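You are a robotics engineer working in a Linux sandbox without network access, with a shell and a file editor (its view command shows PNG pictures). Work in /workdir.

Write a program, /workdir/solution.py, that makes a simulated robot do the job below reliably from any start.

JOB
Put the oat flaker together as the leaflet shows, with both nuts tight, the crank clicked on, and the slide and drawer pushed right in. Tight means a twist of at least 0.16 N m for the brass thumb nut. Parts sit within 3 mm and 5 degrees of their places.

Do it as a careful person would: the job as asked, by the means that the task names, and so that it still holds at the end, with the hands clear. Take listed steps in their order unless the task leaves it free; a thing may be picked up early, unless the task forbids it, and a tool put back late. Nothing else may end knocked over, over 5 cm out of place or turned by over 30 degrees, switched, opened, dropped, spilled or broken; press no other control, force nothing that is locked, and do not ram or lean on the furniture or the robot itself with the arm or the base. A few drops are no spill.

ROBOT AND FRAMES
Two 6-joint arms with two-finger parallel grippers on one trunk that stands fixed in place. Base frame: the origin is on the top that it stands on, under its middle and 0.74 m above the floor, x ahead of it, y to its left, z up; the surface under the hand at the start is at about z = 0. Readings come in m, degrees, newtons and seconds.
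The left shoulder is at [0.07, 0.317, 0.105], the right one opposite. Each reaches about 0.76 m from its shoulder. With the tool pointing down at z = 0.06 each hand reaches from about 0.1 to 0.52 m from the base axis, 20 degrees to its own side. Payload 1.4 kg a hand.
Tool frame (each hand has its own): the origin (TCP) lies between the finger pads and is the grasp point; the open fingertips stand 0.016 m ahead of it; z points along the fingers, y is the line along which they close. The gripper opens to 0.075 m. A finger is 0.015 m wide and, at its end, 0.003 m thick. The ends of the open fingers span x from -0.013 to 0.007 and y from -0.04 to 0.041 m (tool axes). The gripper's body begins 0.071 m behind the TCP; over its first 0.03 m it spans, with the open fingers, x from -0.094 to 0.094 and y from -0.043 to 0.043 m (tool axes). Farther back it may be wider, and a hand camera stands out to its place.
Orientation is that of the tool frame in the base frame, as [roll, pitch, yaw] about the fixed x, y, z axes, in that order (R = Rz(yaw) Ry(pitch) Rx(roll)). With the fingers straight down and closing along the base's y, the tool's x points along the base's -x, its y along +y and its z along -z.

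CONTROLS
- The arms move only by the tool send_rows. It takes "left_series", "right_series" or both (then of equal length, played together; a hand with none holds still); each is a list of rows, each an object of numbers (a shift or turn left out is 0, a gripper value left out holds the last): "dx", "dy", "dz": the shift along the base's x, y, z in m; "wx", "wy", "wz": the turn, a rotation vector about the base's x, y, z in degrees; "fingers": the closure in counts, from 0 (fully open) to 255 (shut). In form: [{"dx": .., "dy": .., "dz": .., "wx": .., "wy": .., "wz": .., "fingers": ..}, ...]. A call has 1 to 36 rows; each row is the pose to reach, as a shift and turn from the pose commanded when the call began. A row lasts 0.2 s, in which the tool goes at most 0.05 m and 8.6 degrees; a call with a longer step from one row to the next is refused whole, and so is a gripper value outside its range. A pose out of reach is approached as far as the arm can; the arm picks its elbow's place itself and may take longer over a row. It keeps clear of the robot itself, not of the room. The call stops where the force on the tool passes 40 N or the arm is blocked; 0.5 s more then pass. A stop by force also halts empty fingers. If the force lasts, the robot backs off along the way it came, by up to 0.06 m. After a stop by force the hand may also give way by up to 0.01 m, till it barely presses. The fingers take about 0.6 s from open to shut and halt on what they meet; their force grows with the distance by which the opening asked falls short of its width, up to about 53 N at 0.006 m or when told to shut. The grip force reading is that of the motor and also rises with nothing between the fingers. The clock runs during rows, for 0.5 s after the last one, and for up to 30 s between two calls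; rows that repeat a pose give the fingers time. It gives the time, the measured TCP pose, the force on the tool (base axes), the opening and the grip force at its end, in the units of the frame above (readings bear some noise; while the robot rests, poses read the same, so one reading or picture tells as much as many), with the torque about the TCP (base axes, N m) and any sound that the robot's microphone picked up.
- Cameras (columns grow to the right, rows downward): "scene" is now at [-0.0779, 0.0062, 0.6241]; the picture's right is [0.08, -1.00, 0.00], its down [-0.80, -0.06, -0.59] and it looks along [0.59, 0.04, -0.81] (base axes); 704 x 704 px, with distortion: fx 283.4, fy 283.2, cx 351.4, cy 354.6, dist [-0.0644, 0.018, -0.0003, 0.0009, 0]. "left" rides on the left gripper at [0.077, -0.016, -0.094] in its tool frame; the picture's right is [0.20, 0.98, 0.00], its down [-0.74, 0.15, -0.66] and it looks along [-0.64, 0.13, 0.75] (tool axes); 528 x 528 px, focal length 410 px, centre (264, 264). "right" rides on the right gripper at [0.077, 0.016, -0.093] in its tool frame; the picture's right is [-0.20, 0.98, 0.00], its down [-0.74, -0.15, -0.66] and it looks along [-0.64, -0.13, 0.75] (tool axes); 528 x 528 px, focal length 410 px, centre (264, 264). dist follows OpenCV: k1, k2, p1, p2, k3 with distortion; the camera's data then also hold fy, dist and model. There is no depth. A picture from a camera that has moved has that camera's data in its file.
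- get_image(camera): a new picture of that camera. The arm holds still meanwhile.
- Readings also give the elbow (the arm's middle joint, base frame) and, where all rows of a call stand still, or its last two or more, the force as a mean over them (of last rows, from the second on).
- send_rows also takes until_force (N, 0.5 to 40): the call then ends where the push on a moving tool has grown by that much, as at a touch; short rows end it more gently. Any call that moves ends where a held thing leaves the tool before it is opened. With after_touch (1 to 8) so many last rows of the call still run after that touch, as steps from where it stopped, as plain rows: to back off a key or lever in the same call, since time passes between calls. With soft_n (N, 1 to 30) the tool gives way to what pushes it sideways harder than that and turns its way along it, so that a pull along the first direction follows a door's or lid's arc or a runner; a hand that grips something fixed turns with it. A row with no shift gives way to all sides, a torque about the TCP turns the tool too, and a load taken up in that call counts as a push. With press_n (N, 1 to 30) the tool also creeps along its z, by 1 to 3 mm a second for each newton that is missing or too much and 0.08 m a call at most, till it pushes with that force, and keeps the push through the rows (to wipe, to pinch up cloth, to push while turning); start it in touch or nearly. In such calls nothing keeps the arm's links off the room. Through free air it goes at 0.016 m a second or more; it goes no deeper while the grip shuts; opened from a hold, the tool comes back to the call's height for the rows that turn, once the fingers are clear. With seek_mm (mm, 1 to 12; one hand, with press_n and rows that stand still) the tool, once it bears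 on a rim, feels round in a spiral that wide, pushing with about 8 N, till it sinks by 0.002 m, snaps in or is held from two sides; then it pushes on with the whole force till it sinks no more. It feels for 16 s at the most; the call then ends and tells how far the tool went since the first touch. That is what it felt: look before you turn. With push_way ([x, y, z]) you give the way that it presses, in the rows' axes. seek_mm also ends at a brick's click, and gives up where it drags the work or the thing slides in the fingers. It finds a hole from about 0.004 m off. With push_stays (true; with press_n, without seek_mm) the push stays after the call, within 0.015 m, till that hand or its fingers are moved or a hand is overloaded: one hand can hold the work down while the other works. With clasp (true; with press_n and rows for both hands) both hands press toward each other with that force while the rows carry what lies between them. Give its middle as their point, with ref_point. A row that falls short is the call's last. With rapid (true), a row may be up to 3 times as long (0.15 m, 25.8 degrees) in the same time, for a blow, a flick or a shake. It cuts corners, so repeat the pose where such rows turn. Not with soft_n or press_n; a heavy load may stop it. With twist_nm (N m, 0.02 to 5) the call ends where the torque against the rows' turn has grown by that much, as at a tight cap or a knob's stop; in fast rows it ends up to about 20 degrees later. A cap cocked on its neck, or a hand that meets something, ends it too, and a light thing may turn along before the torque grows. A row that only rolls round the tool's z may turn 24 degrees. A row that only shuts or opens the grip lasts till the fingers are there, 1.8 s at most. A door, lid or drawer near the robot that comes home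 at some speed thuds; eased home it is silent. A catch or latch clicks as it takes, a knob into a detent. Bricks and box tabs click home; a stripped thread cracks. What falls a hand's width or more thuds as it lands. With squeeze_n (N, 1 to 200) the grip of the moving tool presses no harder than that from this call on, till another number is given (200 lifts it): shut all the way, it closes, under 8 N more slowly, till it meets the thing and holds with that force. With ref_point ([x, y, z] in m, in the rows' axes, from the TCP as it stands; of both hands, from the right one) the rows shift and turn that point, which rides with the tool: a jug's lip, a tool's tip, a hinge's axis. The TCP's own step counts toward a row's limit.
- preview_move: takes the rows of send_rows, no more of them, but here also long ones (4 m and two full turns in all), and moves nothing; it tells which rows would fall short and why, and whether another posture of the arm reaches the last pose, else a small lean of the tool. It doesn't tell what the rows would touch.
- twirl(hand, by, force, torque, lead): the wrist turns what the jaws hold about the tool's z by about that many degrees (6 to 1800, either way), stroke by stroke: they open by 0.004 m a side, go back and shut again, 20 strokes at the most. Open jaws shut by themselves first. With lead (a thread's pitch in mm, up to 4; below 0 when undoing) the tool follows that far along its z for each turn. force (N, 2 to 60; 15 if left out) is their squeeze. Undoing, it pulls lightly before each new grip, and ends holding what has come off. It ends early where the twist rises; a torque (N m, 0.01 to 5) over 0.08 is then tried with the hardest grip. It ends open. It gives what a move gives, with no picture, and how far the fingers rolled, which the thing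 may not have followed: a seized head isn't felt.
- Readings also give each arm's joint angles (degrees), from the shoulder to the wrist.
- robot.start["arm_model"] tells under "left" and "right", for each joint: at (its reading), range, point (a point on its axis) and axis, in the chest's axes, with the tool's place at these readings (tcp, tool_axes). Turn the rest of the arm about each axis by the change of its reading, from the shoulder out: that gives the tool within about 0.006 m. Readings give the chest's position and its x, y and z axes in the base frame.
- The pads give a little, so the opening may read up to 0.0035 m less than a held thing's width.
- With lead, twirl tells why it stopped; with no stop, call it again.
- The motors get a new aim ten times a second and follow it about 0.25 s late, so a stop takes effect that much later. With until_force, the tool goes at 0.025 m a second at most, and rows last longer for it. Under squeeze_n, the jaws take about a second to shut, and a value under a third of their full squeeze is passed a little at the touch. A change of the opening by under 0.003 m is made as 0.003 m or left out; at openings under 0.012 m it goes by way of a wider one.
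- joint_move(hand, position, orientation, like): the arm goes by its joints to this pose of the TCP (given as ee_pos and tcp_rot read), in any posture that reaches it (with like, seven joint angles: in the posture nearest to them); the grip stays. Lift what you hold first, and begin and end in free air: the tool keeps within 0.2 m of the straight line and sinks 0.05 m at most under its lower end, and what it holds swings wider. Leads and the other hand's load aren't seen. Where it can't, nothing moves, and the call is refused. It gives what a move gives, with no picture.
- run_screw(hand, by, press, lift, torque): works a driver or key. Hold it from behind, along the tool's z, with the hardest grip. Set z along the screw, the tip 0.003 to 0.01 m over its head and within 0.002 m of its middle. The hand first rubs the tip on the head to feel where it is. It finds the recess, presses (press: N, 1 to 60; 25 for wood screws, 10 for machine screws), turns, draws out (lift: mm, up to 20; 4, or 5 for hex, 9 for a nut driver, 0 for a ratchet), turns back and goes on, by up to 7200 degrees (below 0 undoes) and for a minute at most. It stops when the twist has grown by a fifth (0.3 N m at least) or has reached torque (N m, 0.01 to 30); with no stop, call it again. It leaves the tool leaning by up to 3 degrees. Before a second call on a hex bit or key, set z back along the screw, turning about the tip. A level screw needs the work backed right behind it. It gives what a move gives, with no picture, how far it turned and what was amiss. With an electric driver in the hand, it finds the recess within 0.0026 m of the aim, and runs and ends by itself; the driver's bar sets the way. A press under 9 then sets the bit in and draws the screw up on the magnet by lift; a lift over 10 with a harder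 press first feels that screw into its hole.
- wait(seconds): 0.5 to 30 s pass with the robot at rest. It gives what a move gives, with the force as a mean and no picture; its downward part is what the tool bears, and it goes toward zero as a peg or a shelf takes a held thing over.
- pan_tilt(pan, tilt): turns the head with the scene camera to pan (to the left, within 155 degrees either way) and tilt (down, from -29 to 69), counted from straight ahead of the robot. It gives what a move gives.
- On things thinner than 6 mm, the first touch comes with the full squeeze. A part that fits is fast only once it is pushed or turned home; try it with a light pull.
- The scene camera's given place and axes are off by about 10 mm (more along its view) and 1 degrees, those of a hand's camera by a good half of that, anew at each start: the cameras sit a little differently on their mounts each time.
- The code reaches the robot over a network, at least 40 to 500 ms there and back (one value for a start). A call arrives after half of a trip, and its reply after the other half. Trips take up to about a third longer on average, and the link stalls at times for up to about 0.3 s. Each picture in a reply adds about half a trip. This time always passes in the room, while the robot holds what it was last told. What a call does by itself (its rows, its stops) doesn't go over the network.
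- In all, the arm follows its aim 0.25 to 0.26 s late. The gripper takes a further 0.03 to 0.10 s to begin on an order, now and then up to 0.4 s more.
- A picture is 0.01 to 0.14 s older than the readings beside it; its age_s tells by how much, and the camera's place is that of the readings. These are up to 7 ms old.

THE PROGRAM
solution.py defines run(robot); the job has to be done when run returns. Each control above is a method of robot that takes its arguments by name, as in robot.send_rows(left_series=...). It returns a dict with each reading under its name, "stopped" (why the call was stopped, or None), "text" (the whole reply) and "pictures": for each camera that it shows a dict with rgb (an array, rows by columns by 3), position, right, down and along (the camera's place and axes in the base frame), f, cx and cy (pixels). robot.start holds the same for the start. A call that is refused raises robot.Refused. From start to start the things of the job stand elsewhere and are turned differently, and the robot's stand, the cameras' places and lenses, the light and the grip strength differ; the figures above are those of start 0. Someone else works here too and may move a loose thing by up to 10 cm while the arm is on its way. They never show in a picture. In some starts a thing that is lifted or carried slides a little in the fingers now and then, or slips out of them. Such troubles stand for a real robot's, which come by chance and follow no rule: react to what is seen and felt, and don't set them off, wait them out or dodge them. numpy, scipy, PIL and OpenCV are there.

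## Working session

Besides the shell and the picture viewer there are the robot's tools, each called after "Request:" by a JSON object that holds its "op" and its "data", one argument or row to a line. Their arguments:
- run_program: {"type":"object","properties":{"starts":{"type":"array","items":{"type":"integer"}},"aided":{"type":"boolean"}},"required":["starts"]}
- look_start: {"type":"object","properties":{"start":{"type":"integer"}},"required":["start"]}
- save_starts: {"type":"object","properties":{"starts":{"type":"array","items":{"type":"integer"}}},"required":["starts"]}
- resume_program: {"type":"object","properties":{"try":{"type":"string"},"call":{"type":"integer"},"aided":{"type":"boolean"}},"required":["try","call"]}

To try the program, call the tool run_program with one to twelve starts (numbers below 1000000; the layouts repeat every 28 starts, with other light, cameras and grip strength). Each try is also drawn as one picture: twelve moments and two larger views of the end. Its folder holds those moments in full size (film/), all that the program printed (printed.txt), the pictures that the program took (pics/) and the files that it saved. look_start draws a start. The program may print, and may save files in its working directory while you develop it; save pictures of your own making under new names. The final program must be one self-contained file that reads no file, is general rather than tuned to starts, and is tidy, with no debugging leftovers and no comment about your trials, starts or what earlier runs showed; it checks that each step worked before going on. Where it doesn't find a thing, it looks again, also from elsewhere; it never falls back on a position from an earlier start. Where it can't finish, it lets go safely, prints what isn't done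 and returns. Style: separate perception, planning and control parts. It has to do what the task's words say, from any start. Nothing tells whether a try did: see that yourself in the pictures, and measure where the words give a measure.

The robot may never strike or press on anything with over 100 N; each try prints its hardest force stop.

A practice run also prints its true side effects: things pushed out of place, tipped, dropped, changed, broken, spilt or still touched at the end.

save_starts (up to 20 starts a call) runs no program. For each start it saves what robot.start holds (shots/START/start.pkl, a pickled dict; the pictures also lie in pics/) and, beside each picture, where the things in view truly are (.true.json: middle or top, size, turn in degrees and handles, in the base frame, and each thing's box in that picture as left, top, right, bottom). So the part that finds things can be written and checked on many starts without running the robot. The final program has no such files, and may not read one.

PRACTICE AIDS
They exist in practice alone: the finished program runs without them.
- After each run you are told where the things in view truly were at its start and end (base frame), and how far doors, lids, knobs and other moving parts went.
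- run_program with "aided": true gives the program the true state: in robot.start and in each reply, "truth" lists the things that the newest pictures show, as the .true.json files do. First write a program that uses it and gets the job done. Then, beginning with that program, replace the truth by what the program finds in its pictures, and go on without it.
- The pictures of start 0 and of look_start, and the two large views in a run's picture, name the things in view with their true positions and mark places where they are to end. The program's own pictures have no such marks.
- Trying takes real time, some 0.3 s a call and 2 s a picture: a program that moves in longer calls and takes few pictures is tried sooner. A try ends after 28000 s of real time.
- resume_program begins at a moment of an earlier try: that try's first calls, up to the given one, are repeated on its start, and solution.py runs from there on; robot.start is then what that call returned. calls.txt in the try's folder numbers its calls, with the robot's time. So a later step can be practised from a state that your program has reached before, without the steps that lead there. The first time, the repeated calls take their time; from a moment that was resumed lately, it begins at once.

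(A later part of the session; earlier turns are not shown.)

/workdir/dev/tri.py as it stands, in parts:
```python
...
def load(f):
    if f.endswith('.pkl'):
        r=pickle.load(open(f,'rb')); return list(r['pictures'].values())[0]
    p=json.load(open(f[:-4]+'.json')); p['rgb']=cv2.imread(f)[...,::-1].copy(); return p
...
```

```bash
cd /workdir; cat src/d_vision.py src/e_kinematics.py src/f_paths.py
```

```text
# =====================================================================================
# Perception: fitting shapes to the edges in pictures
# =====================================================================================


class Picture:
    """One camera picture.  Points are given to it in the camera's own frame."""

    def __init__(self, data):
        u, _, vt = np.linalg.svd(np.array([data["right"], data["down"], data["along"]], float).T)
        self.read_pose = pose(data["position"], u @ vt)
        self.rgb = np.asarray(data["rgb"])[..., :3].astype(np.float32)
        self.size = self.rgb.shape[0]
        self.f = float(data["f"])
        self.centre = np.array([data["cx"], data["cy"]], float) - 0.5
        if data.get("dist") is not None:
            K = np.array([[self.f, 0, self.centre[0]], [0, data["fy"], self.centre[1]], [0, 0, 1]])
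            square = K.copy()
            square[1, 1] = self.f
            self.rgb = cv2.undistort(self.rgb, K, np.array(data["dist"], float), None, square)
        self.smooth = cv2.GaussianBlur(self.rgb, (0, 0), 0.6)
        self.blockers = []
        self._maps = {}

    def project(self, points):
        return points[..., :2] / np.maximum(points[..., 2:], 1e-3) * self.f + self.centre

    def rays(self, pixels):
        flat = (np.asarray(pixels, float) - self.centre) / self.f
        return np.concatenate([flat, np.ones_like(flat[..., :1])], -1)

    def inside(self, pixels, border=3):
        return ((pixels > border) & (pixels < self.size - 1 - border)).all(-1)

    def sample(self, pixels, image=None):
        grid = np.asarray(pixels, np.float32).reshape(len(pixels), -1, 2)
        image = self.smooth if image is None else image
        return cv2.remap(image, grid, None, cv2.INTER_LINEAR, borderMode=cv2.BORDER_REPLICATE)

    def edge_profiles(self, pixels, normals, reach):
        """Edge strength along each normal, in half-pixel steps out to the reach."""
        steps = np.arange(-2 * reach - 1, 2 * reach + 2) / 2
        line = pixels[:, None] + steps[:, None] * normals[:, None]
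        along = (normals[:, ::-1] * [1, -1])[:, None]
        colour = sum(self.sample(line + k * along) for k in (-1.5, 0, 1.5)) / 3
        slope = np.linalg.norm(colour[:, 2:] - colour[:, :-2], axis=2)
        level = cv2.blur(colour.mean(2), (9, 1))[:, 1:-1]
        return steps[1:-1], slope / np.sqrt(level + 25) * 10

    def direction_maps(self, tolerance):
        """For 12 directions, how clearly such an edge passes within about the tolerance of each cell."""
        if tolerance not in self._maps:
            image = cv2.GaussianBlur(self.rgb, (0, 0), 0.9)
            gx, gy = (cv2.Sobel(image, cv2.CV_32F, 1 - k, k, scale=1 / 8) for k in (0, 1))
            xx, yy, xy = (gx * gx).sum(2), (gy * gy).sum(2), (gx * gy).sum(2)
            power = np.hypot(xx - yy, 2 * xy) * 100 / (image.mean(2) + 25)
            angle = np.arctan2(2 * xy, xx - yy)
            maps = []
            for k in range(12):
                m = power / (power + 16) * np.maximum(np.cos(angle - k * np.pi / 6), 0) ** 4
                m = cv2.dilate(m.astype(np.float32), np.ones((tolerance + 1 - tolerance % 2,) * 2, np.uint8))
                maps.append(cv2.GaussianBlur(m, (0, 0), 0.4 * tolerance)[::2, ::2])
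            maps = np.array(maps)
            self._maps[tolerance] = maps - 0.7 * maps.mean(0)
        return self._maps[tolerance]


def visible_edges(picture, shape, T, others=()):
    """Indices of the shape's edge points that show when it has the pose T in the camera's frame."""
    index = shape.seen_from(inverse(T)[:3, 3])
    points = apply(T, shape.points[index])
    keep = (points[:, 2] > 0.02) & picture.inside(picture.project(points))
    for other, place, grow in list(picture.blockers) + list(others):
        if other is not shape or not np.allclose(place, T):
            back = inverse(place)
            keep[keep] = ~other.hides(back[:3, 3], apply(back, points[keep]), grow)
    return index[keep]


def edge_lines(picture, shape, T, index):
    """Pixels and unit normals of edge points, and how little each edge is foreshortened."""
    points = apply(T, shape.points[index])
    pixels = picture.project(points)
    along = picture.project(points + 1e-4 * shape.tangents[index] @ T[:3, :3].T) - pixels
    length = np.linalg.norm(along, axis=1) + 1e-12
    return pixels, along[:, ::-1] * [1, -1] / length[:, None], length * points[:, 2] / (1e-4 * picture.f)


class Matches:
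    """Model edge points paired with the picture edges found near them."""

    def __init__(self, picture, shape, T, others, reach):
        self.picture = picture
        index = visible_edges(picture, shape, T, others)
        pixels, normals, stretch = edge_lines(picture, shape, T, index)
        self.points, self.normals = shape.points[index], normals
        self.share = shape.weights[index] * np.minimum(stretch, 1)
        self.targets, self.quality = pixels, np.zeros(len(index))
        if len(index) == 0:
            return
        steps, strength = picture.edge_profiles(pixels, normals, reach + 1)
        peak = (strength[:, 1:-1] >= strength[:, :-2]) & (strength[:, 1:-1] > strength[:, 2:])
        value = strength[:, 1:-1] / (strength[:, 1:-1] + 8)
        best = np.argmax(peak * value * np.exp(-0.5 * (steps[1:-1] / (0.6 * reach)) ** 2), axis=1)
        rows = np.arange(len(index))
        a, b, c = (strength[rows, best + k] for k in range(3))
        offset = steps[best + 1] + 0.5 * np.clip(0.5 * (a - c) / np.minimum(a - 2 * b + c, -1e-6), -1, 1)
        self.targets = pixels + offset[:, None] * normals
        self.quality = peak[rows, best] * b ** 2 / (b ** 2 + 25)

    def errors(self, T):
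        return ((self.picture.project(apply(T, self.points)) - self.targets) * self.normals).sum(1)

    def support(self, T, tolerance=1.0):
        """The share of the visible model edges that lie on a picture edge."""
        close = np.exp(-0.5 * (self.errors(T) / tolerance) ** 2)
        return float((self.share * self.quality * close).sum() / (self.share.sum() + 3))


class Fit:
    """Robust least squares for parameters that place shapes in pictures.

    layout(parameters) returns one (picture, shape, pose in the camera's frame, hiding shapes) per
    item.  The parameters start at zero, where they are expected within the given spreads.
    """

    EDGE_NOISE = 0.8

    def __init__(self, layout, spreads, start=None, reaches=(6, 4, 3, 2, 2)):
        spreads = np.asarray(spreads, float)
        x = np.zeros(len(spreads)) if start is None else np.array(start, float)
        for reach in reaches:
            items = layout(x)
            self.matches = [Matches(*item, reach) for item in items]
            weight = np.concatenate([m.share * m.quality for m in self.matches]) / self.EDGE_NOISE ** 2
            errors = self._errors(items)
            slopes = np.stack([(self._errors(layout(x + 1e-3 * d)) - errors) / 1e-3 for d in np.diag(spreads)], 1)
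            step = np.zeros(len(x))
            for scale in (0.6 * reach, 0.4 * reach, 0.25 * reach, 0.25 * reach):
                robust = weight / (1 + ((errors + slopes @ step) / scale) ** 2) ** 2
                normal = slopes.T @ (slopes * robust[:, None]) + np.eye(len(x))
                step = -np.linalg.solve(normal, slopes.T @ (robust * errors) + x / spreads)
            x = x + step * spreads
        self.x, self.items = x, layout(x)
        self.covariance = np.linalg.inv(normal) * np.outer(spreads, spreads)
        self.supports = [m.support(item[2]) for m, item in zip(self.matches, self.items)]
        self.counts = [float(m.share.sum()) for m in self.matches]

    def _errors(self, items):
        return np.concatenate([m.errors(item[2]) for m, item in zip(self.matches, items)])


def nudged(T, step, about=(0, 0, 0)):
    """Pose T moved in its own axes by a shift and a turn about one of its points."""
    return T @ shift(*(np.asarray(about) + step[:3])) @ turn(step[3:6], 1.0) @ shift(*(-np.asarray(about)))


def slide_search(picture, shape, guesses, window, tolerance=4, others=(), keep=6):
    """Slides each guess over the picture by up to window pixels; gives the best (score, pose) pairs."""
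    cells = int(window // 2)
    maps = np.pad(picture.direction_maps(tolerance), ((0, 0), (cells, cells), (cells, cells)))
    patches = np.lib.stride_tricks.sliding_window_view(maps, (2 * cells + 1,) * 2, axis=(1, 2))
    found, eyes, views = [], [], []
    for T in guesses:
        eye = unit(inverse(T)[:3, 3] - shape.middle)
        known = np.argmax(np.array(eyes) @ eye) if eyes else None
        if known is None or eyes[known] @ eye < 0.995:
            index = visible_edges(picture, shape, T, others)
            known = len(eyes)
            eyes.append(eye)
            views.append(index[::len(index) // 160 + 1])
        index = views[known]
        pixels, normals, stretch = edge_lines(picture, shape, T, index)
        share = shape.weights[index] * np.minimum(stretch, 1)
        inside = picture.inside(pixels)
        if inside.sum() < 8:
            continue
        cell = np.round(pixels[inside] / 2).astype(int)
        direction = np.round(np.arctan2(normals[inside, 1], normals[inside, 0]) * 12 / np.pi).astype(int) % 12
        score = np.tensordot(share[inside].astype(np.float32), patches[direction, cell[:, 1], cell[:, 0]], 1)
        row, column = np.unravel_index(np.argmax(score), score.shape)
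        middle = apply(T, shape.middle)
        moved = picture.rays(picture.project(middle) + 2 * (np.array([column, row]) - cells))
        found.append((score[row, column] / (share.sum() + 4), turn(np.cross(unit(middle), unit(moved)), 57.3) @ T))
    return sorted(found, key=lambda pair: -pair[0])[:keep]
# =====================================================================================
# Planning: kinematics and collision-free paths
# =====================================================================================


class Kinematics:
    """Closed-form model of one arm.  Joint rows are [base, shoulder, elbow, pitch, yaw, roll]."""

    SHOULDER = np.array([0.02, 0.105])
    UPPER, FORE, FORE_BEND, WRIST = 0.264, float(np.hypot(0.245, 0.06)), 13.761, 0.074
    TCP_FROM_WRIST = np.array([0.044, 0.0, 0.1663])

    def __init__(self, model):
        self.base = np.array([*model["point"][0][:2], 0.0])
        self.sign = np.array([np.sign(model["axis"][0][2]), 1, 1, 1, 1, np.sign(model["axis"][0][2])])
        limits = np.array(model["range"], float)[[0, 1, 3, 4, 5, 6]] * self.sign[:, None]
        self.low, self.high = limits.min(1), limits.max(1)

    def solve(self, poses):
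        """Joint angles for tool poses, and how many degrees each solution is within the limits."""
        T = np.asarray(poses).reshape(-1, 4, 4)
        tx, tz = T[:, :3, 0], T[:, :3, 2]
        wrist = T[:, :3, 3] - T[:, :3, :3] @ self.TCP_FROM_WRIST - self.base
        azimuth = np.arctan2(wrist[:, 1], wrist[:, 0])
        out = np.stack([np.cos(azimuth), np.sin(azimuth), 0 * azimuth], 1)
        side = np.cross(Z, out)
        lean = np.arctan2((tz * out).sum(1), tz[:, 2]) % (2 * np.pi)
        r = np.hypot(wrist[:, 0], wrist[:, 1]) - self.WRIST * np.sin(lean) - self.SHOULDER[0]
        h = wrist[:, 2] - self.WRIST * np.cos(lean) - self.SHOULDER[1]
        cosine = (r * r + h * h - self.UPPER ** 2 - self.FORE ** 2) / (2 * self.UPPER * self.FORE)
        bend = np.arccos(np.clip(cosine, -1, 1))
        shoulder = np.arctan2(r, h) - np.arctan2(self.FORE * np.sin(bend), self.UPPER + self.FORE * np.cos(bend))
        hinge = out * np.cos(lean)[:, None] - Z * np.sin(lean)[:, None]
        roll = np.arctan2((np.cross(hinge, tx) * tz).sum(1), (hinge * tx).sum(1))
        q = np.degrees(np.stack([azimuth, shoulder, bend, lean - shoulder - bend,
                                 np.arccos(np.clip((tz * side).sum(1), -1, 1)), roll], 1))
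        q += [0, 0, self.FORE_BEND, -self.FORE_BEND, 0, 0]
        margin = np.minimum(q - self.low, self.high - q).min(1)
        margin = np.minimum(margin, (0.965 - cosine) * 100)
        return q, margin

    def chain(self, joints):
        """Tool poses, and the shoulder, elbow, pitch joint and wrist points, for rows of joints."""
        a = np.radians(np.asarray(joints, float).reshape(-1, 6))
        out = np.stack([np.cos(a[:, 0]), np.sin(a[:, 0]), 0 * a[:, 0]], 1)
        side = np.cross(Z, out)

        def link(angle):
            return out * np.sin(angle)[:, None] + Z * np.cos(angle)[:, None]

        lean = a[:, 1:4].sum(1)
        shoulder = self.base + out * self.SHOULDER[0] + Z * self.SHOULDER[1]
        elbow = shoulder + self.UPPER * link(a[:, 1])
        pitch = elbow + self.FORE * link(a[:, 1] + a[:, 2] - np.radians(self.FORE_BEND))
        wrist = pitch + self.WRIST * link(lean)
        tz = link(lean) * np.sin(a[:, 4:5]) + side * np.cos(a[:, 4:5])
        hinge = link(lean + np.pi / 2)
        tx = hinge * np.cos(a[:, 5:6]) + np.cross(tz, hinge) * np.sin(a[:, 5:6])
        T = np.tile(np.eye(4), (len(a), 1, 1))
        T[:, :3, :3] = np.stack([tx, np.cross(tz, tx), tz], 2)
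        T[:, :3, 3] = wrist + T[:, :3, :3] @ self.TCP_FROM_WRIST
        return T, np.stack([shoulder, elbow, pitch, wrist], 1)


def hand_spheres(opening):
    """Rows of x, y, z, radius that cover the hand, in the tool frame."""
    rows = []
    for sign in (1, -1):
        for x, z, radius in FINGER_SPHERES:
            rows.append((x, sign * (opening / 2 + 0.45 * radius), z, radius))
    return np.array(rows + BODY_SPHERES)


FINGER_SPHERES = [(0, 0.010, 0.007), (0, -0.003, 0.009), (-0.003, -0.018, 0.013),
                  (-0.008, -0.036, 0.018), (-0.015, -0.058, 0.024)]
BODY_SPHERES = [(-0.06, 0.02, -0.098, 0.032), (-0.06, -0.02, -0.098, 0.032), (-0.015, 0.02, -0.098, 0.032),
                (-0.015, -0.02, -0.098, 0.032), (0.035, 0, -0.11, 0.035), (0.08, 0, -0.105, 0.036),
                (-0.044, 0, -0.14, 0.04)]


class Obstacles:
    """The table and a set of boxes, each given by the pose of its middle and its half sizes."""

    def __init__(self, boxes):
        boxes = list(boxes) + [(shift(z=-0.5), (2.0, 2.0, 0.5))]
        self.rotation = np.array([T[:3, :3] for T, _ in boxes])
        self.middle = np.einsum("bi,bij->bj", np.array([T[:3, 3] for T, _ in boxes]), self.rotation)
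        self.half = np.array([half for _, half in boxes], float)

    def distance(self, points):
        flat = points.reshape(-1, 3)
        nearest = np.full(len(flat), np.inf)
        for rotation, middle, half in zip(self.rotation, self.middle, self.half):
            d = np.abs(flat @ rotation - middle) - half
            outside = np.maximum(d, 0)
            nearest = np.minimum(nearest, np.sqrt((outside * outside).sum(1)) + np.minimum(d.max(1), 0))
        return nearest.reshape(points.shape[:-1])


class PathPlanner:
    """Finds joint paths for one arm, whose hand and load are given as spheres in the tool frame."""

    def __init__(self, kinematics, obstacles, spheres):
        self.kin, self.obstacles, self.spheres = kinematics, obstacles, spheres
        self.random = np.random.default_rng(0)

    def clearance(self, joints):
        T, links = self.kin.chain(joints)
        hand = np.einsum("nij,sj->nsi", T[:, :3, :3], self.spheres[:, :3]) + T[:, None, :3, 3]
        arm = np.stack([links[:, 1], (links[:, 1] + links[:, 2]) / 2, links[:, 2], links[:, 3]], 1)
        radii = np.r_[self.spheres[:, 3], 0.055, 0.045, 0.045, 0.045]
        points = np.concatenate([hand, arm], 1)
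        room = (self.obstacles.distance(points) - radii).min(1)
        own = np.full(len(T), np.inf)
        for part in np.linspace(-0.2, 0.6, 5):
            centre = links[:, 0] + part * (links[:, 1] - links[:, 0])
            gap = np.linalg.norm(hand - centre[:, None], axis=2) - self.spheres[:, 3] - 0.05
            own = np.minimum(own, gap.min(1))
        return np.minimum(room, own)

    @staticmethod
    def _line(a, b):
        n = int(np.abs(b - a).max() / 1.5) + 2
        return a + (b - a) * np.linspace(0, 1, n)[:, None]

    def path(self, start, goal, margin=0.025):
        """Joint rows from start to goal that keep the margin, save where they leave and arrive."""
        ends = np.array([start, goal])
        end_room = self.clearance(ends) - 0.002
        end_tips = self.kin.chain(ends)[0][:, :3, 3]

        def free(a, b):
            rows = self._line(a, b)
            away = np.linalg.norm(self.kin.chain(rows)[0][:, None, :3, 3] - end_tips, axis=2)
            needed = np.minimum(margin, (end_room + 0.25 * away).min(1))
            return bool((self.clearance(rows) >= needed).all())

        if free(start, goal):
            return self._line(start, goal)
        nodes = [start, goal] + self._via_points(start, goal, margin)
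        route = self._shortest(nodes, free)
        if route is None:
            return None
        return np.vstack([self._line(a, b) for a, b in zip(route, route[1:])])

    def _via_points(self, start, goal, margin):
        found = []
        for q in (start, goal):
            T = self.kin.chain(q)[0][0]
            backed = [T @ shift(z=-d) for d in (0.04, 0.08)] + [lifted(T, d) for d in (0.03, 0.06, 0.1)]
            joints, slack = self.kin.solve(backed)
            found += list(joints[slack > 0])
        for part in np.linspace(0, 1, 5):
            q = start + part * (goal - start)
            found += [q - [0, up, bend, 0, 0, 0] for up, bend in ((8, 8), (15, 5), (5, 20), (20, 25), (35, 10))]
            found += list(q + self.random.normal([0, -12, -12, 0, 0, 0], [15, 15, 15, 15, 10, 10], (5, 6)))
        found = np.clip(found, self.kin.low + 2, self.kin.high - 2)
        found[:, 2] = np.maximum(found[:, 2], 32)
        return list(found[self.clearance(found) > margin / 2])

    @staticmethod
    def _shortest(nodes, free):
        """Cheapest route from node 0 to node 1; edges are only tested when a route needs them."""
        nodes = np.array(nodes)
        cost = np.linalg.norm((nodes[:, None] - nodes) * [1, 1, 1, 0.6, 0.6, 0.4], axis=2) + 5
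        tested = set()
        for _ in range(400):
            total, before = dijkstra(cost, indices=0, return_predecessors=True)
            if not np.isfinite(total[1]):
                return None
            route = [1]
            while route[-1] != 0:
                route.append(before[route[-1]])
            for edge in zip(route, route[1:]):
                if edge not in tested and not free(nodes[edge[0]], nodes[edge[1]]):
                    cost[edge] = cost[edge[::-1]] = 0
                    break
                tested.update((edge, edge[::-1]))
            else:
                return nodes[route[::-1]]
        return None
```

```bash
cd /workdir; cat dev/lab.py dev/fitlab.py dev/tri.py dev/sheet.py dev/crop.py; cat shots/0/pics/*scene*.true.json | head -c 5000
```

```text
"""survey helpers (development only)"""
import pickle
for f in ['a_geometry','e_kinematics','f_paths']: exec(open(f'/workdir/src/{f}.py').read())
np.set_printoptions(precision=4,suppress=True,linewidth=160)
def cam_T(pic): 
    u,_,vt=np.linalg.svd(np.array([pic['right'],pic['down'],pic['along']]).T); return pose(pic['position'],u@vt)
class Arm:
    def __init__(s, robot, side):
        s.r=robot; s.side=side; s.last=robot.start; s.kin=Kinematics(robot.start['arm_model'][side])
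        s.cam=inverse(s.T)@cam_T(robot.start['pictures'][side]); s.cmd=s.T; s.boxes=[]
    @property
    def T(s): return pose(s.last[s.side+'_ee_pos'],Rotation.from_euler('xyz',s.last[s.side+'_tcp_rot'],degrees=True).as_matrix())
    @property
    def F(s): return np.array(s.last[s.side+'_ft_force'])
    @property
    def q(s): return s.kin.solve(s.T)[0][0]
    def send(s, poses, fingers=None, **kw):
        for k in range(0,len(poses),36):
            rows=[dict(zip(['dx','dy','dz','wx','wy','wz'],map(float,difference(s.cmd,P)))) for P in poses[k:k+36]]
            if fingers is not None:
                for r in rows: r['fingers']=fingers
            s.last=s.r.send_rows(**{s.side+'_series':rows},**kw)
            s.cmd=poses[k:k+36][-1]
            if s.last['stopped']:
                print('STOP',s.last['stopped']); s.cmd=s.T; break
        return s.last
    def line(s,T,step=0.04,astep=7.5,**kw): return s.send(between(s.cmd,T,step,astep),**kw)
    def planner(s): return PathPlanner(s.kin,Obstacles(s.boxes),hand_spheres(s.last[s.side+'_width']))
    def go(s,T):
        q,m=s.kin.solve(T)
        path=s.planner().path(s.kin.solve(s.cmd)[0][0],q[0])
        if path is None or m[0]<0: print('no path'); return False
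        P=s.kin.chain(path)[0]; out=[]; cur=s.cmd
        for a,b in zip(P,P[1:]):
            d=difference(cur,b)
            if norm(d[:3])>0.045 or norm(d[3:])>8: out.append(a); cur=a
        s.send(out+[T]); return True
    def view(s,target,dist,az,el,room=0.015):
        C=[];sc=[]
        for dd in (0,0.02,0.04,0.07):
         for da in (0,-10,10,-20,20):
          for de in (0,-10,10):
            for ro in range(-180,180,20):
                W=shift(*target)@turn(Z,az+da)@turn(Y,90+el+de)@turn(Z,90+ro)@shift(z=-dist-dd)
                C.append(W@inverse(s.cam)); sc.append(dd*500+abs(da)+abs(de)*1.5+abs(ro)*0.1)
        q,m=s.kin.solve(C); ok=(m>3)
        ok[ok]=s.planner().clearance(q[ok])>room
        if not ok.any(): return None
        i=np.argmin(np.where(ok,sc,1e9)); return C[i]
    def look(s,name,*a,**k):
        T=s.view(*a,**k)
        if T is None: print('no view',name,a); return
        if s.go(T): s.snap(name)
    def snap(s,name,camera=None):
        c=camera or s.side
        r=s.r.get_image(camera=c); pic=r['pictures'][c]
        Arm.n=getattr(Arm,'n',0)+1
        cv2.imwrite(f'v{Arm.n:02d}_{name}_{c}.png',pic['rgb'][...,::-1])
        pickle.dump(r,open(f'v{Arm.n:02d}_{name}_{c}.pkl','wb')); return r
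def box(x,y,yaw,sx,sy,h): return (flat_pose(x,y,yaw,h/2),(sx/2,sy/2,h/2))
BOX0=[box(.36,.044,0,.12,.13,.15),box(.539,.021,14,.12,.12,.115),box(.416,.27,12,.11,.18,.045),box(.243,.427,-9,.07,.09,.068),box(.70,.37,0,.16,.4,.28),
      box(.536,-.271,4,.125,.125,.04),box(.227,-.362,21,.095,.125,.06),box(.7,-.45,0,.2,.2,.1),box(.2,0.,0,.6,1.3,.025),box(.5,0.,0,.3,1.3,.025),box(0,0,0,.1,.1,.7),box(.9,0,0,.2,3,1)]
exec(open('/workdir/dev/tri.py').read())
for f in ['b_shapes','c_parts','d_vision']: exec(open(f'/workdir/src/{f}.py').read())
def draw(items,scale=2,box=None,size=None,gamma=0.8,flip=True):
    """items of one picture"""
    pic=items[0][0]; pts=[]
    for _,shape,T,others in items:
        idx=visible_edges(pic,shape,T,others); pts.append(pic.project(apply(T,shape.points[idx])))
    allp=np.vstack(pts)
    if box is None and size and len(allp):
        lo,hi=allp.min(0),allp.max(0); w=(hi-lo).max()*1.15+16; box=(*((lo+hi)/2-w/2),w)
    if box is None: box=(0,0,pic.size)
    size=size or int(box[2]*scale); k=size/box[2]
    M=np.array([[k,0,-box[0]*k],[0,k,-box[1]*k]])
    im=(255*(np.clip(cv2.warpAffine(pic.rgb,M,(size,size),flags=cv2.INTER_CUBIC),0,255)/255)**gamma).astype(np.uint8)
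    for P,c in zip(pts,[(0,255,0),(0,255,255),(255,255,0),(255,0,255)]*9):
        for p in (P-box[:2])*k: cv2.circle(im,(int(p[0]*8),int(p[1]*8)),7,c,-1,cv2.LINE_AA,3)
    return im[::-1,::-1].copy() if flip and pic.size==528 else im
def sheet(ims,cols,out='/workdir/view/a.png'):
    ims=list(ims)
    while len(ims)%cols: ims.append(np.zeros_like(ims[0]))
    cv2.imwrite(out,np.vstack([np.hstack(ims[i:i+cols]) for i in range(0,len(ims),cols)])[...,::-1])

def measure(make, dims, free, views, rounds=(5,3,2,2), pose_spread=(.01,.01,.01,4,4,4), blockers=None):
    """views: list of [picture, T]; refines poses and the free dims together"""
    dims=dict(dims)
    for reach in rounds:
        sh=make(**dims)
        for v in views:
            f=Fit(lambda x:[(v[0],sh,nudged(v[1],x,sh.middle),())],pose_spread,reaches=(reach,max(2,reach-1)))
            v[1]=f.items[0][2]
        if not free: continue
        # movement of the edge points per dim
        mov=[]
        for n in free:
            s2=make(**{**dims,n:dims[n]+0.02})
            from scipy.spatial import cKDTree
            dd,j=cKDTree(np.c_[s2.points,np.abs(s2.tangents)*.01]).query(np.c_[sh.points,np.abs(sh.tangents)*.01])
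            m=(s2.points[j]-sh.points); m-=sh.tangents*(m*sh.tangents).sum(1)[:,None]; m[np.linalg.norm(m,axis=1)>1e-4]=0
            mov.append(m/0.02)
        H=np.eye(len(free))*0.05; g=np.zeros(len(free))
        for v in views:
            idx=visible_edges(v[0],sh,v[1]); m=Matches(v[0],sh,v[1],(),reach); e=m.errors(v[1])
            w=m.share*m.quality/(1+(e/(0.35*reach))**2)**2
            Jp=np.stack([(m.errors(nudged(v[1],d*1e-3,sh.middle))-e)/1e-3 for d in np.diag(pose_spread)],1)
            Jd=[]
            for mv in mov:
                m.points=sh.points[idx]+mv[idx]*0.01; Jd.append((m.errors(v[1])-e)/0.01)
            Jd=np.stack(Jd,1); A=np.linalg.inv(Jp.T@(Jp*w[:,None])+np.eye(6)); Bm=Jd.T@(Jp*w[:,None])
            H+=Jd.T@(Jd*w[:,None])-Bm@A@Bm.T; g+=Jd.T@(w*e)-Bm@A@(Jp.T@(w*e))
        d=-np.linalg.solve(H,g)
        for n,dv in zip(free,d): dims[n]+=float(dv)
    sh=make(**dims)
    if free: print(', '.join(f'{n}={dims[n]:.2f}({s:.2f})' for n,s in zip(free,np.sqrt(np.diag(np.linalg.inv(H))))))
    print('support',[round(Matches(v[0],sh,v[1],(),2).support(v[1]),2) for v in views])
    return dims,sh

def coarse(pic,sh,T,n=150,spread=(.008,.008,.008,2.5,2.5,2.5),seed=0,window=60):
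    rng=np.random.default_rng(seed); best=None
    G=[nudged(T,rng.normal(0,spread)*(i>0),sh.middle) for i in range(n)]
    for sc,T0 in slide_search(pic,sh,G,window,6):
        f=Fit(lambda x:[(pic,sh,nudged(T0,x,sh.middle),())],spread,reaches=(8,6,4,3,2,2))
        if best is None or f.supports[0]>best[0]: best=(f.supports[0],f.items[0][2])
    return best[1]
def V6(*ns,run='006_start0'): return [glob.glob(f'/workdir/runs/{run}/v{n:02d}*.pkl')[0] for n in ns]

def tool_cam(d,side):
    Tt=pose(d[side+'_ee_pos'],Rotation.from_euler('xyz',d[side+'_tcp_rot'],degrees=True).as_matrix())
    return inverse(Tt)@cam_T(d['pictures'][side])
OUT=np.array([(-57.9,2.86,-43.8),(-16.65,0.05,1.85),(-4.2,0.05,15.6),(6.1,0.05,15.65),(6.85,2.7,16),(7,7.55,-11.6),(7.1,22.9,-48.8)])
def finger_solids(w):
    S=[]
    for s in (1,-1):
        for pts in ([*OUT[1:6],(-4.2,2.7,15.6),(-28,1,-11.6),(-28,5,-11.6),(7,0.5,-11.6)],[(-28,1,-11.6),(-28,5,-11.6),(7,0.5,-11.6),OUT[5],(7.2,31,-68),(7.2,2.5,-68),(-80,3,-68),(-80,14,-68)]):
            S.append(Solid((np.array(pts)+[0,w*500,0])*[1,s,1],0))
    return S+[block((-94,8),(-48,48),(-100,-66),0)]
_cams={}
def hand_cam(start,side):
    if (start,side) not in _cams:
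        d=pickle.load(open(f'/workdir/shots/{start}/start.pkl','rb')); pic=Picture(d['pictures'][side]); T0=inverse(tool_cam(d,side))
        sh=Shape([block((0,1),(0,1),(-200,-199),0)],[(OUT+[0,37.5,0])*[1,s,1] for s in (1,-1)],spacing=0.001)
        rng=np.random.default_rng(0); sp=np.array([.004,.004,.008,.5,.5,.5])
        G=[pose(rng.normal(0,sp[:3]*1.3))@T0 for _ in range(300)]
        fits=[Fit(lambda x:[(pic,sh,pose(x[:3])@turn(x[3:],1)@T0,())],sp,np.r_[(T@inverse(T0))[:3,3],0,0,0],reaches=(12,8,5,3,2)) for _,T in slide_search(pic,sh,G,8,6)]
        f=max(fits,key=lambda f:f.supports[0]); _cams[start,side]=f.items[0][2]
    return _cams[start,side]
def view(f,start=0,w=.075):
    side='left' if 'left' in f else 'right'
    pic=Picture(load(f)); pic.blockers=[(Shape(finger_solids(w),[[(0,0,0),(0,0,1)]]),hand_cam(start,side),0.001)]
    d=pickle.load(open(f'/workdir/shots/{start}/start.pkl','rb'))
    pic.read_pose=pic.read_pose@inverse(tool_cam(d,side))@inverse(hand_cam(start,side))
    return pic
exec(open('/workdir/dev/lab.py').read())
import json,glob
def load(f):
    if f.endswith('.pkl'):
        r=pickle.load(open(f,'rb')); return list(r['pictures'].values())[0]
    p=json.load(open(f[:-4]+'.json')); p['rgb']=cv2.imread(f)[...,::-1].copy(); return p
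def ray(p,u,v):
    """u,v in the picture turned by 180 degrees"""
    T=cam_T(p); return T[:3,3],T[:3,:3]@unit([(527-u-263.5)/p['f'],(527-v-263.5)/p['f'],1])
"""contact sheet: sheet.py out.png cols scale files..."""
import sys, cv2, numpy as np, os
out, cols, sc = sys.argv[1], int(sys.argv[2]), float(sys.argv[3])
ims = []
for f in sys.argv[4:]:
    im = cv2.imread(f)
    if f.endswith(('left.png', 'right.png')): im = im[::-1, ::-1].copy()
    im = cv2.resize(im, (int(528*sc), int(528*sc*im.shape[0]/im.shape[1])), interpolation=cv2.INTER_CUBIC if sc > 1 else cv2.INTER_AREA)
    cv2.putText(im, os.path.basename(f)[:-4], (4, 16), 0, 0.5, (0, 255, 255), 1)
    ims.append(im)
h = max(i.shape[0] for i in ims)
ims = [np.vstack([i, np.zeros((h-i.shape[0],)+i.shape[1:], np.uint8)]) for i in ims]
while len(ims) % cols: ims.append(np.zeros_like(ims[0]))
cv2.imwrite(out, np.vstack([np.hstack(ims[i:i+cols]) for i in range(0, len(ims), cols)]))
"""crop.py out cols size  file:x0,y0,w ... (coordinates in the picture as shown on sheets (hand pics turned by 180), gamma optional)"""
import sys, cv2, numpy as np, os
out, cols, size = sys.argv[1], int(sys.argv[2]), int(sys.argv[3])
ims = []
for a in sys.argv[4:]:
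    f, b = a.split(':'); b = [float(v) for v in b.split(',')]
    im = cv2.imread(f)
    if f.endswith(('left.png', 'right.png')): im = im[::-1, ::-1].copy()
    x, y, w = map(int, b[:3])
    M = np.array([[size/w, 0, -x*size/w], [0, size/w, -y*size/w]])
    im = cv2.warpAffine(im, M, (size, size), flags=cv2.INTER_CUBIC)
    if len(b) > 3: im = (255*(im/255)**b[3]).astype(np.uint8)
    cv2.putText(im, os.path.basename(f)[:-4], (4, 16), 0, 0.5, (0, 255, 255), 1)
    ims.append(im)
while len(ims) % cols: ims.append(np.zeros_like(ims[0]))
cv2.imwrite(out, np.vstack([np.hstack(ims[i:i+cols]) for i in range(0, len(ims), cols)]))
{"time_s": 0.0, "things": [{"name": "bronze bush", "centre": [0.239, 0.005, 0.011], "size": [0.031, 0.022, 0.022], "yaw": -32.0, "tilt": 0, "foot_top_z": [0.0, 0.022], "box": [357, 391, 372, 408]}, {"name": "bronze bush", "centre": [0.336, 0.433, 0.011], "size": [0.031, 0.022, 0.022], "yaw": -167.0, "tilt": 0, "foot_top_z": [0.0, 0.022], "box": [205, 349, 216, 362]}, {"name": "bronze bush", "centre": [0.25, 0.19, 0.011], "size": [0.031, 0.022, 0.022], "yaw": -81.0, "tilt": 0, "foot_top_z": [0.0, 0.022], "box": [283, 384, 298, 396]}, {"name": "bronze bush", "centre": [0.273, 0.601, 0.011], "size": [0.031, 0.022, 0.022], "yaw": -26.0, "tilt": 0, "foot_top_z": [0.0, 0.022], "box": [137, 363, 152, 375]}, {"name": "long roller", "centre": [0.386, 0.261, 0.024], "size": [0.03, 0.03, 0.172], "yaw": -168.0, "tilt": 90, "foot_top_z": [0.006, 0.042], "box": [243, 336, 306, 349]}, {"name": "short roller", "centre": [0.446, 0.28, 0.024], "size": [0.03, 0.03, 0.16], "yaw": 12.0, "tilt": 90, "foot_top_z": [0.006, 0.042], "box": [245, 320, 301, 332]}, {"name": "clear guard", "centre": [0.22, 0.431, 0.035], "size": [0.087, 0.004, 0.06], "yaw": -99.0, "tilt": 0, "foot_top_z":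 [0.005, 0.065], "handles": [[0.22, 0.431, 0.055]], "box": [169, 378, 211, 398]}, {"name": "bearing clamp", "centre": [0.472, 0.466, 0.012], "size": [0.024, 0.062, 0.024], "yaw": -42.0, "tilt": 0, "foot_top_z": [0.0, 0.025], "box": [207, 308, 225, 327]}, {"name": "clear guard", "centre": [0.267, 0.423, 0.035], "size": [0.087, 0.004, 0.06], "yaw": -99.0, "tilt": 0, "foot_top_z": [0.005, 0.065], "handles": [[0.267, 0.423, 0.055]], "box": [180, 361, 219, 382]}, {"name": "bearing clamp", "centre": [0.296, 0.317, 0.012], "size": [0.024, 0.062, 0.024], "yaw": 73.0, "tilt": 0, "foot_top_z": [0.0, 0.025], "box": [234, 358, 257, 382]}, {"name": "oat hopper", "centre": [0.539, 0.021, 0.056], "size": [0.12, 0.12, 0.112], "yaw": -166.0, "tilt": 0, "foot_top_z": [0.0, 0.112], "handles": [[0.525, 0.076, 0.105]], "box": [341, 269, 393, 323]}, {"name": "feed slide", "centre": [0.234, -0.181, 0.009], "size": [0.051, 0.094, 0.018], "yaw": 147.0, "tilt": 0, "foot_top_z": [0.0, 0.018], "handles": [[0.255, -0.149, 0.011]], "box": [421, 390, 464, 427]}, {"name": "hopper lid", "centre": [0.536, -0.271, 0.02], "size": [0.122, 0.122, 0.039], "yaw": -86.0, "tilt": 0, "foot_top_z": [0.0, 0.039], "handles": [[0.536, -0.271, 0.034]], "box": [438, 302, 487, 333]}, {"name": "flake drawer", "centre": [0.227, -0.362, 0.029], "size": [0.092, 0.12, 0.057], "yaw": 21.0, "tilt": 0, "foot_top_z": [0.0, 0.057], "handles": [[0.247, -0.414, 0.03]], "box": [486, 385, 536, 438]}, {"name": "brass thumb nut", "centre": [0.119, -0.019, 0.008], "size": [0.024, 0.023, 0.016], "yaw": 84.0, "tilt": 0, "foot_top_z": [0.0, 0.016], "box": [367, 443, 378, 456]}, {"name": "brass thumb nut", "centre": [0.139, -0.115, 0.008], "size": [0.024, 0.023, 0.016], "yaw": 13.0, "tilt": 0, "foot_top_z": [0.0, 0.016], "box": [409, 437, 422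, 451]}]}
```

View /workdir/start0/pics/000_scene.png

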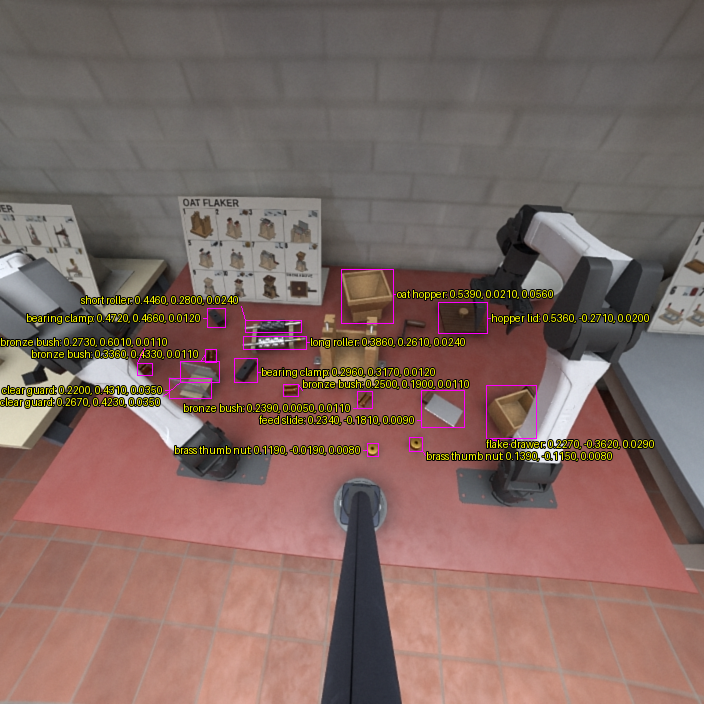

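```bash
cd /workdir; ls runs/004_start0 runs/004_start0/pics runs/006_start0 runs/005_start0/pics | head -200; python3 -c "
import pickle
d=pickle.load(open('shots/0/start.pkl','rb'))
print(d.keys()); print(d['arm_model']['left']); print(d['text'][:1500])
"
```

```text
runs/004_start0:
calls.txt
film
film.png
pics
printed.txt
solution.py

runs/004_start0/pics:
000_left.json
000_left.png
000_right.json
000_right.png
000_scene.json
000_scene.png
003_left.json
003_left.png
006_left.json
006_left.png
008_left.json
008_left.png
010_left.json
010_left.png
012_left.json
012_left.png
014_left.json
014_left.png
017_left.json
017_left.png

runs/005_start0/pics:
000_left.json
000_left.png
000_right.json
000_right.png
000_scene.json
000_scene.png
005_left.json
005_left.png
007_left.json
007_left.png
010_left.json
010_left.png
012_left.json
012_left.png
015_left.json
015_left.png
020_right.json
020_right.png

runs/006_start0:
calls.txt
film
film.png
pics
printed.txt
solution.py
v01_frame_left.pkl
v01_frame_left.png
v02_frame_left.pkl
v02_frame_left.png
v03_frame_left.pkl
v03_frame_left.png
v04_frame_left.pkl
v04_frame_left.png
v05_roller_left.pkl
v05_roller_left.png
v06_roller_left.pkl
v06_roller_left.png
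v07_roller_left.pkl
v07_roller_left.png
v08_clamp_left.pkl
v08_clamp_left.png
v09_clamp_left.pkl
v09_clamp_left.png
v10_bush_left.pkl
v10_bush_left.png
v11_bush_left.pkl
v11_bush_left.png
v12_bush_left.pkl
v12_bush_left.png
v13_bush_left.pkl
v13_bush_left.png
v14_guard_left.pkl
v14_guard_left.png
v15_guard_left.pkl
v15_guard_left.png
v16_frame_right.pkl
v16_frame_right.png
v17_frame_right.pkl
v17_frame_right.png
v18_hopper_right.pkl
v18_hopper_right.png
v19_hopper_right.pkl
v19_hopper_right.png
v20_hopper_right.pkl
v20_hopper_right.png
v21_crank_right.pkl
v21_crank_right.png
v22_crank_right.pkl
v22_crank_right.png
v23_slide_right.pkl
v23_slide_right.png
v24_slide_right.pkl
v24_slide_right.png
v25_slide_right.pkl
v25_slide_right.png
v26_nut_right.pkl
v26_nut_right.png
v27_drawer_right.pkl
v27_drawer_right.png
v28_drawer_right.pkl
v28_drawer_right.png
v29_drawer_right.pkl
v29_drawer_right.png
v30_lid_right.pkl
v30_lid_right.png
v31_hand_left.pkl
v31_hand_left.png
v32_hand_left.pkl
v32_hand_left.png
v33_hand_left.pkl
v33_hand_left.png
v34_hand_scene.pkl
v34_hand_scene.png
v35_hand_left.pkl
v35_hand_left.png
v36_hand_right.pkl
v36_hand_right.png
v37_hand_scene.pkl
v37_hand_scene.png
dict_keys(['stopped', 'text', 't', 'left_ee_pos', 'left_tcp_rot', 'left_ft_force', 'left_wrist_torque', 'left_width', 'left_finger_force', 'left_joint angles', 'left_elbow', 'right_ee_pos', 'right_tcp_rot', 'right_ft_force', 'right_wrist_torque', 'right_width', 'right_finger_force', 'right_joint angles', 'right_elbow', 'chest position', 'chest axes', 'head pan, tilt', 'pictures', 'arm_model'])
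{'at': [-60.13, 22.11, 0.0, 81.87, 75.6, 90.63, -59.98], 'range': [[-148.0, 173.0], [-88.0, 118.0], [0.0, 0.0], [2.0, 175.0], [-88.0, 88.0], [2.0, 178.0], [-118.0, 118.0]], 'point': [[0.06, 0.3, -0.0409], [0.07, 0.3173, 0.0], [0.07, 0.3173, 0.0], [0.1195, 0.4035, 0.2446], [0.2451, 0.6222, 0.2436], [0.265, 0.657, 0.1699], [0.2451, 0.6231, 0.1343]], 'axis': [[0.0, 0.0, -1.0], [-0.8672, 0.498, 0.0], [0.0, 0.0, 0.0], [-0.8672, 0.498, 0.0], [-0.8672, 0.498, 0.0], [0.498, 0.8671, 0.0073], [0.0059, -0.0118, 0.9999]], 'slides': [False, False, False, False, False, False, False], 'tcp': [0.2004, 0.6246, 0.0036], 'tool_axes': [[-1.0, -0.0027, 0.0058], [-0.0027, 0.9999, 0.0118], [-0.0059, 0.0118, -0.9999]]}
t: 0.0
left_ee_pos: [0.2002, 0.6246, 0.1086]
left_tcp_rot: [179.3, -0.3, -179.8]
left_ft_force: [-0.6, 0.1, 0.9]
left_wrist_torque: [0.03, 0.02, 0.0]
left_width: 0.075
left_finger_force: 0.0
left_joint angles: [-60.1, 22.1, 0.0, 81.9, 75.6, 90.6, -60.0]
left_elbow: [0.1191, 0.404, 0.35]
right_ee_pos: [0.3975, -0.2957, 0.1208]
right_tcp_rot: [179.6, -1.6, 179.9]
right_ft_force: [-1.0, 0.4, -0.7]
right_wrist_torque: [0.01, 0.01, 0.0]
right_width: 0.075
right_finger_force: 0.1
right_joint angles: [0.4, 26.2, 0.0, 73.5, 81.9, 89.6, 0.5]
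right_elbow: [0.1968, -0.299, 0.342]
chest position: [-0.0, -0.0001, 0.105]
chest axes: [[1.0, 0.0, 0.0], [0.0, 1.0, 0.0], [0.0, 0.0, 1.0]]
head pan, tilt: [4.3, 53.7]
```

```bash
cd /workdir; python3 dev/sheet.py view/a.png 3 1.0 runs/004_start0/pics/0{03,06,08,10,12,14}_left.png; python3 dev/sheet.py view/b.png 4 0.8 runs/006_start0/v{01,03,05,08,10,14,16,18,21,22,23,26}*.png
```

```text
(no output)
```

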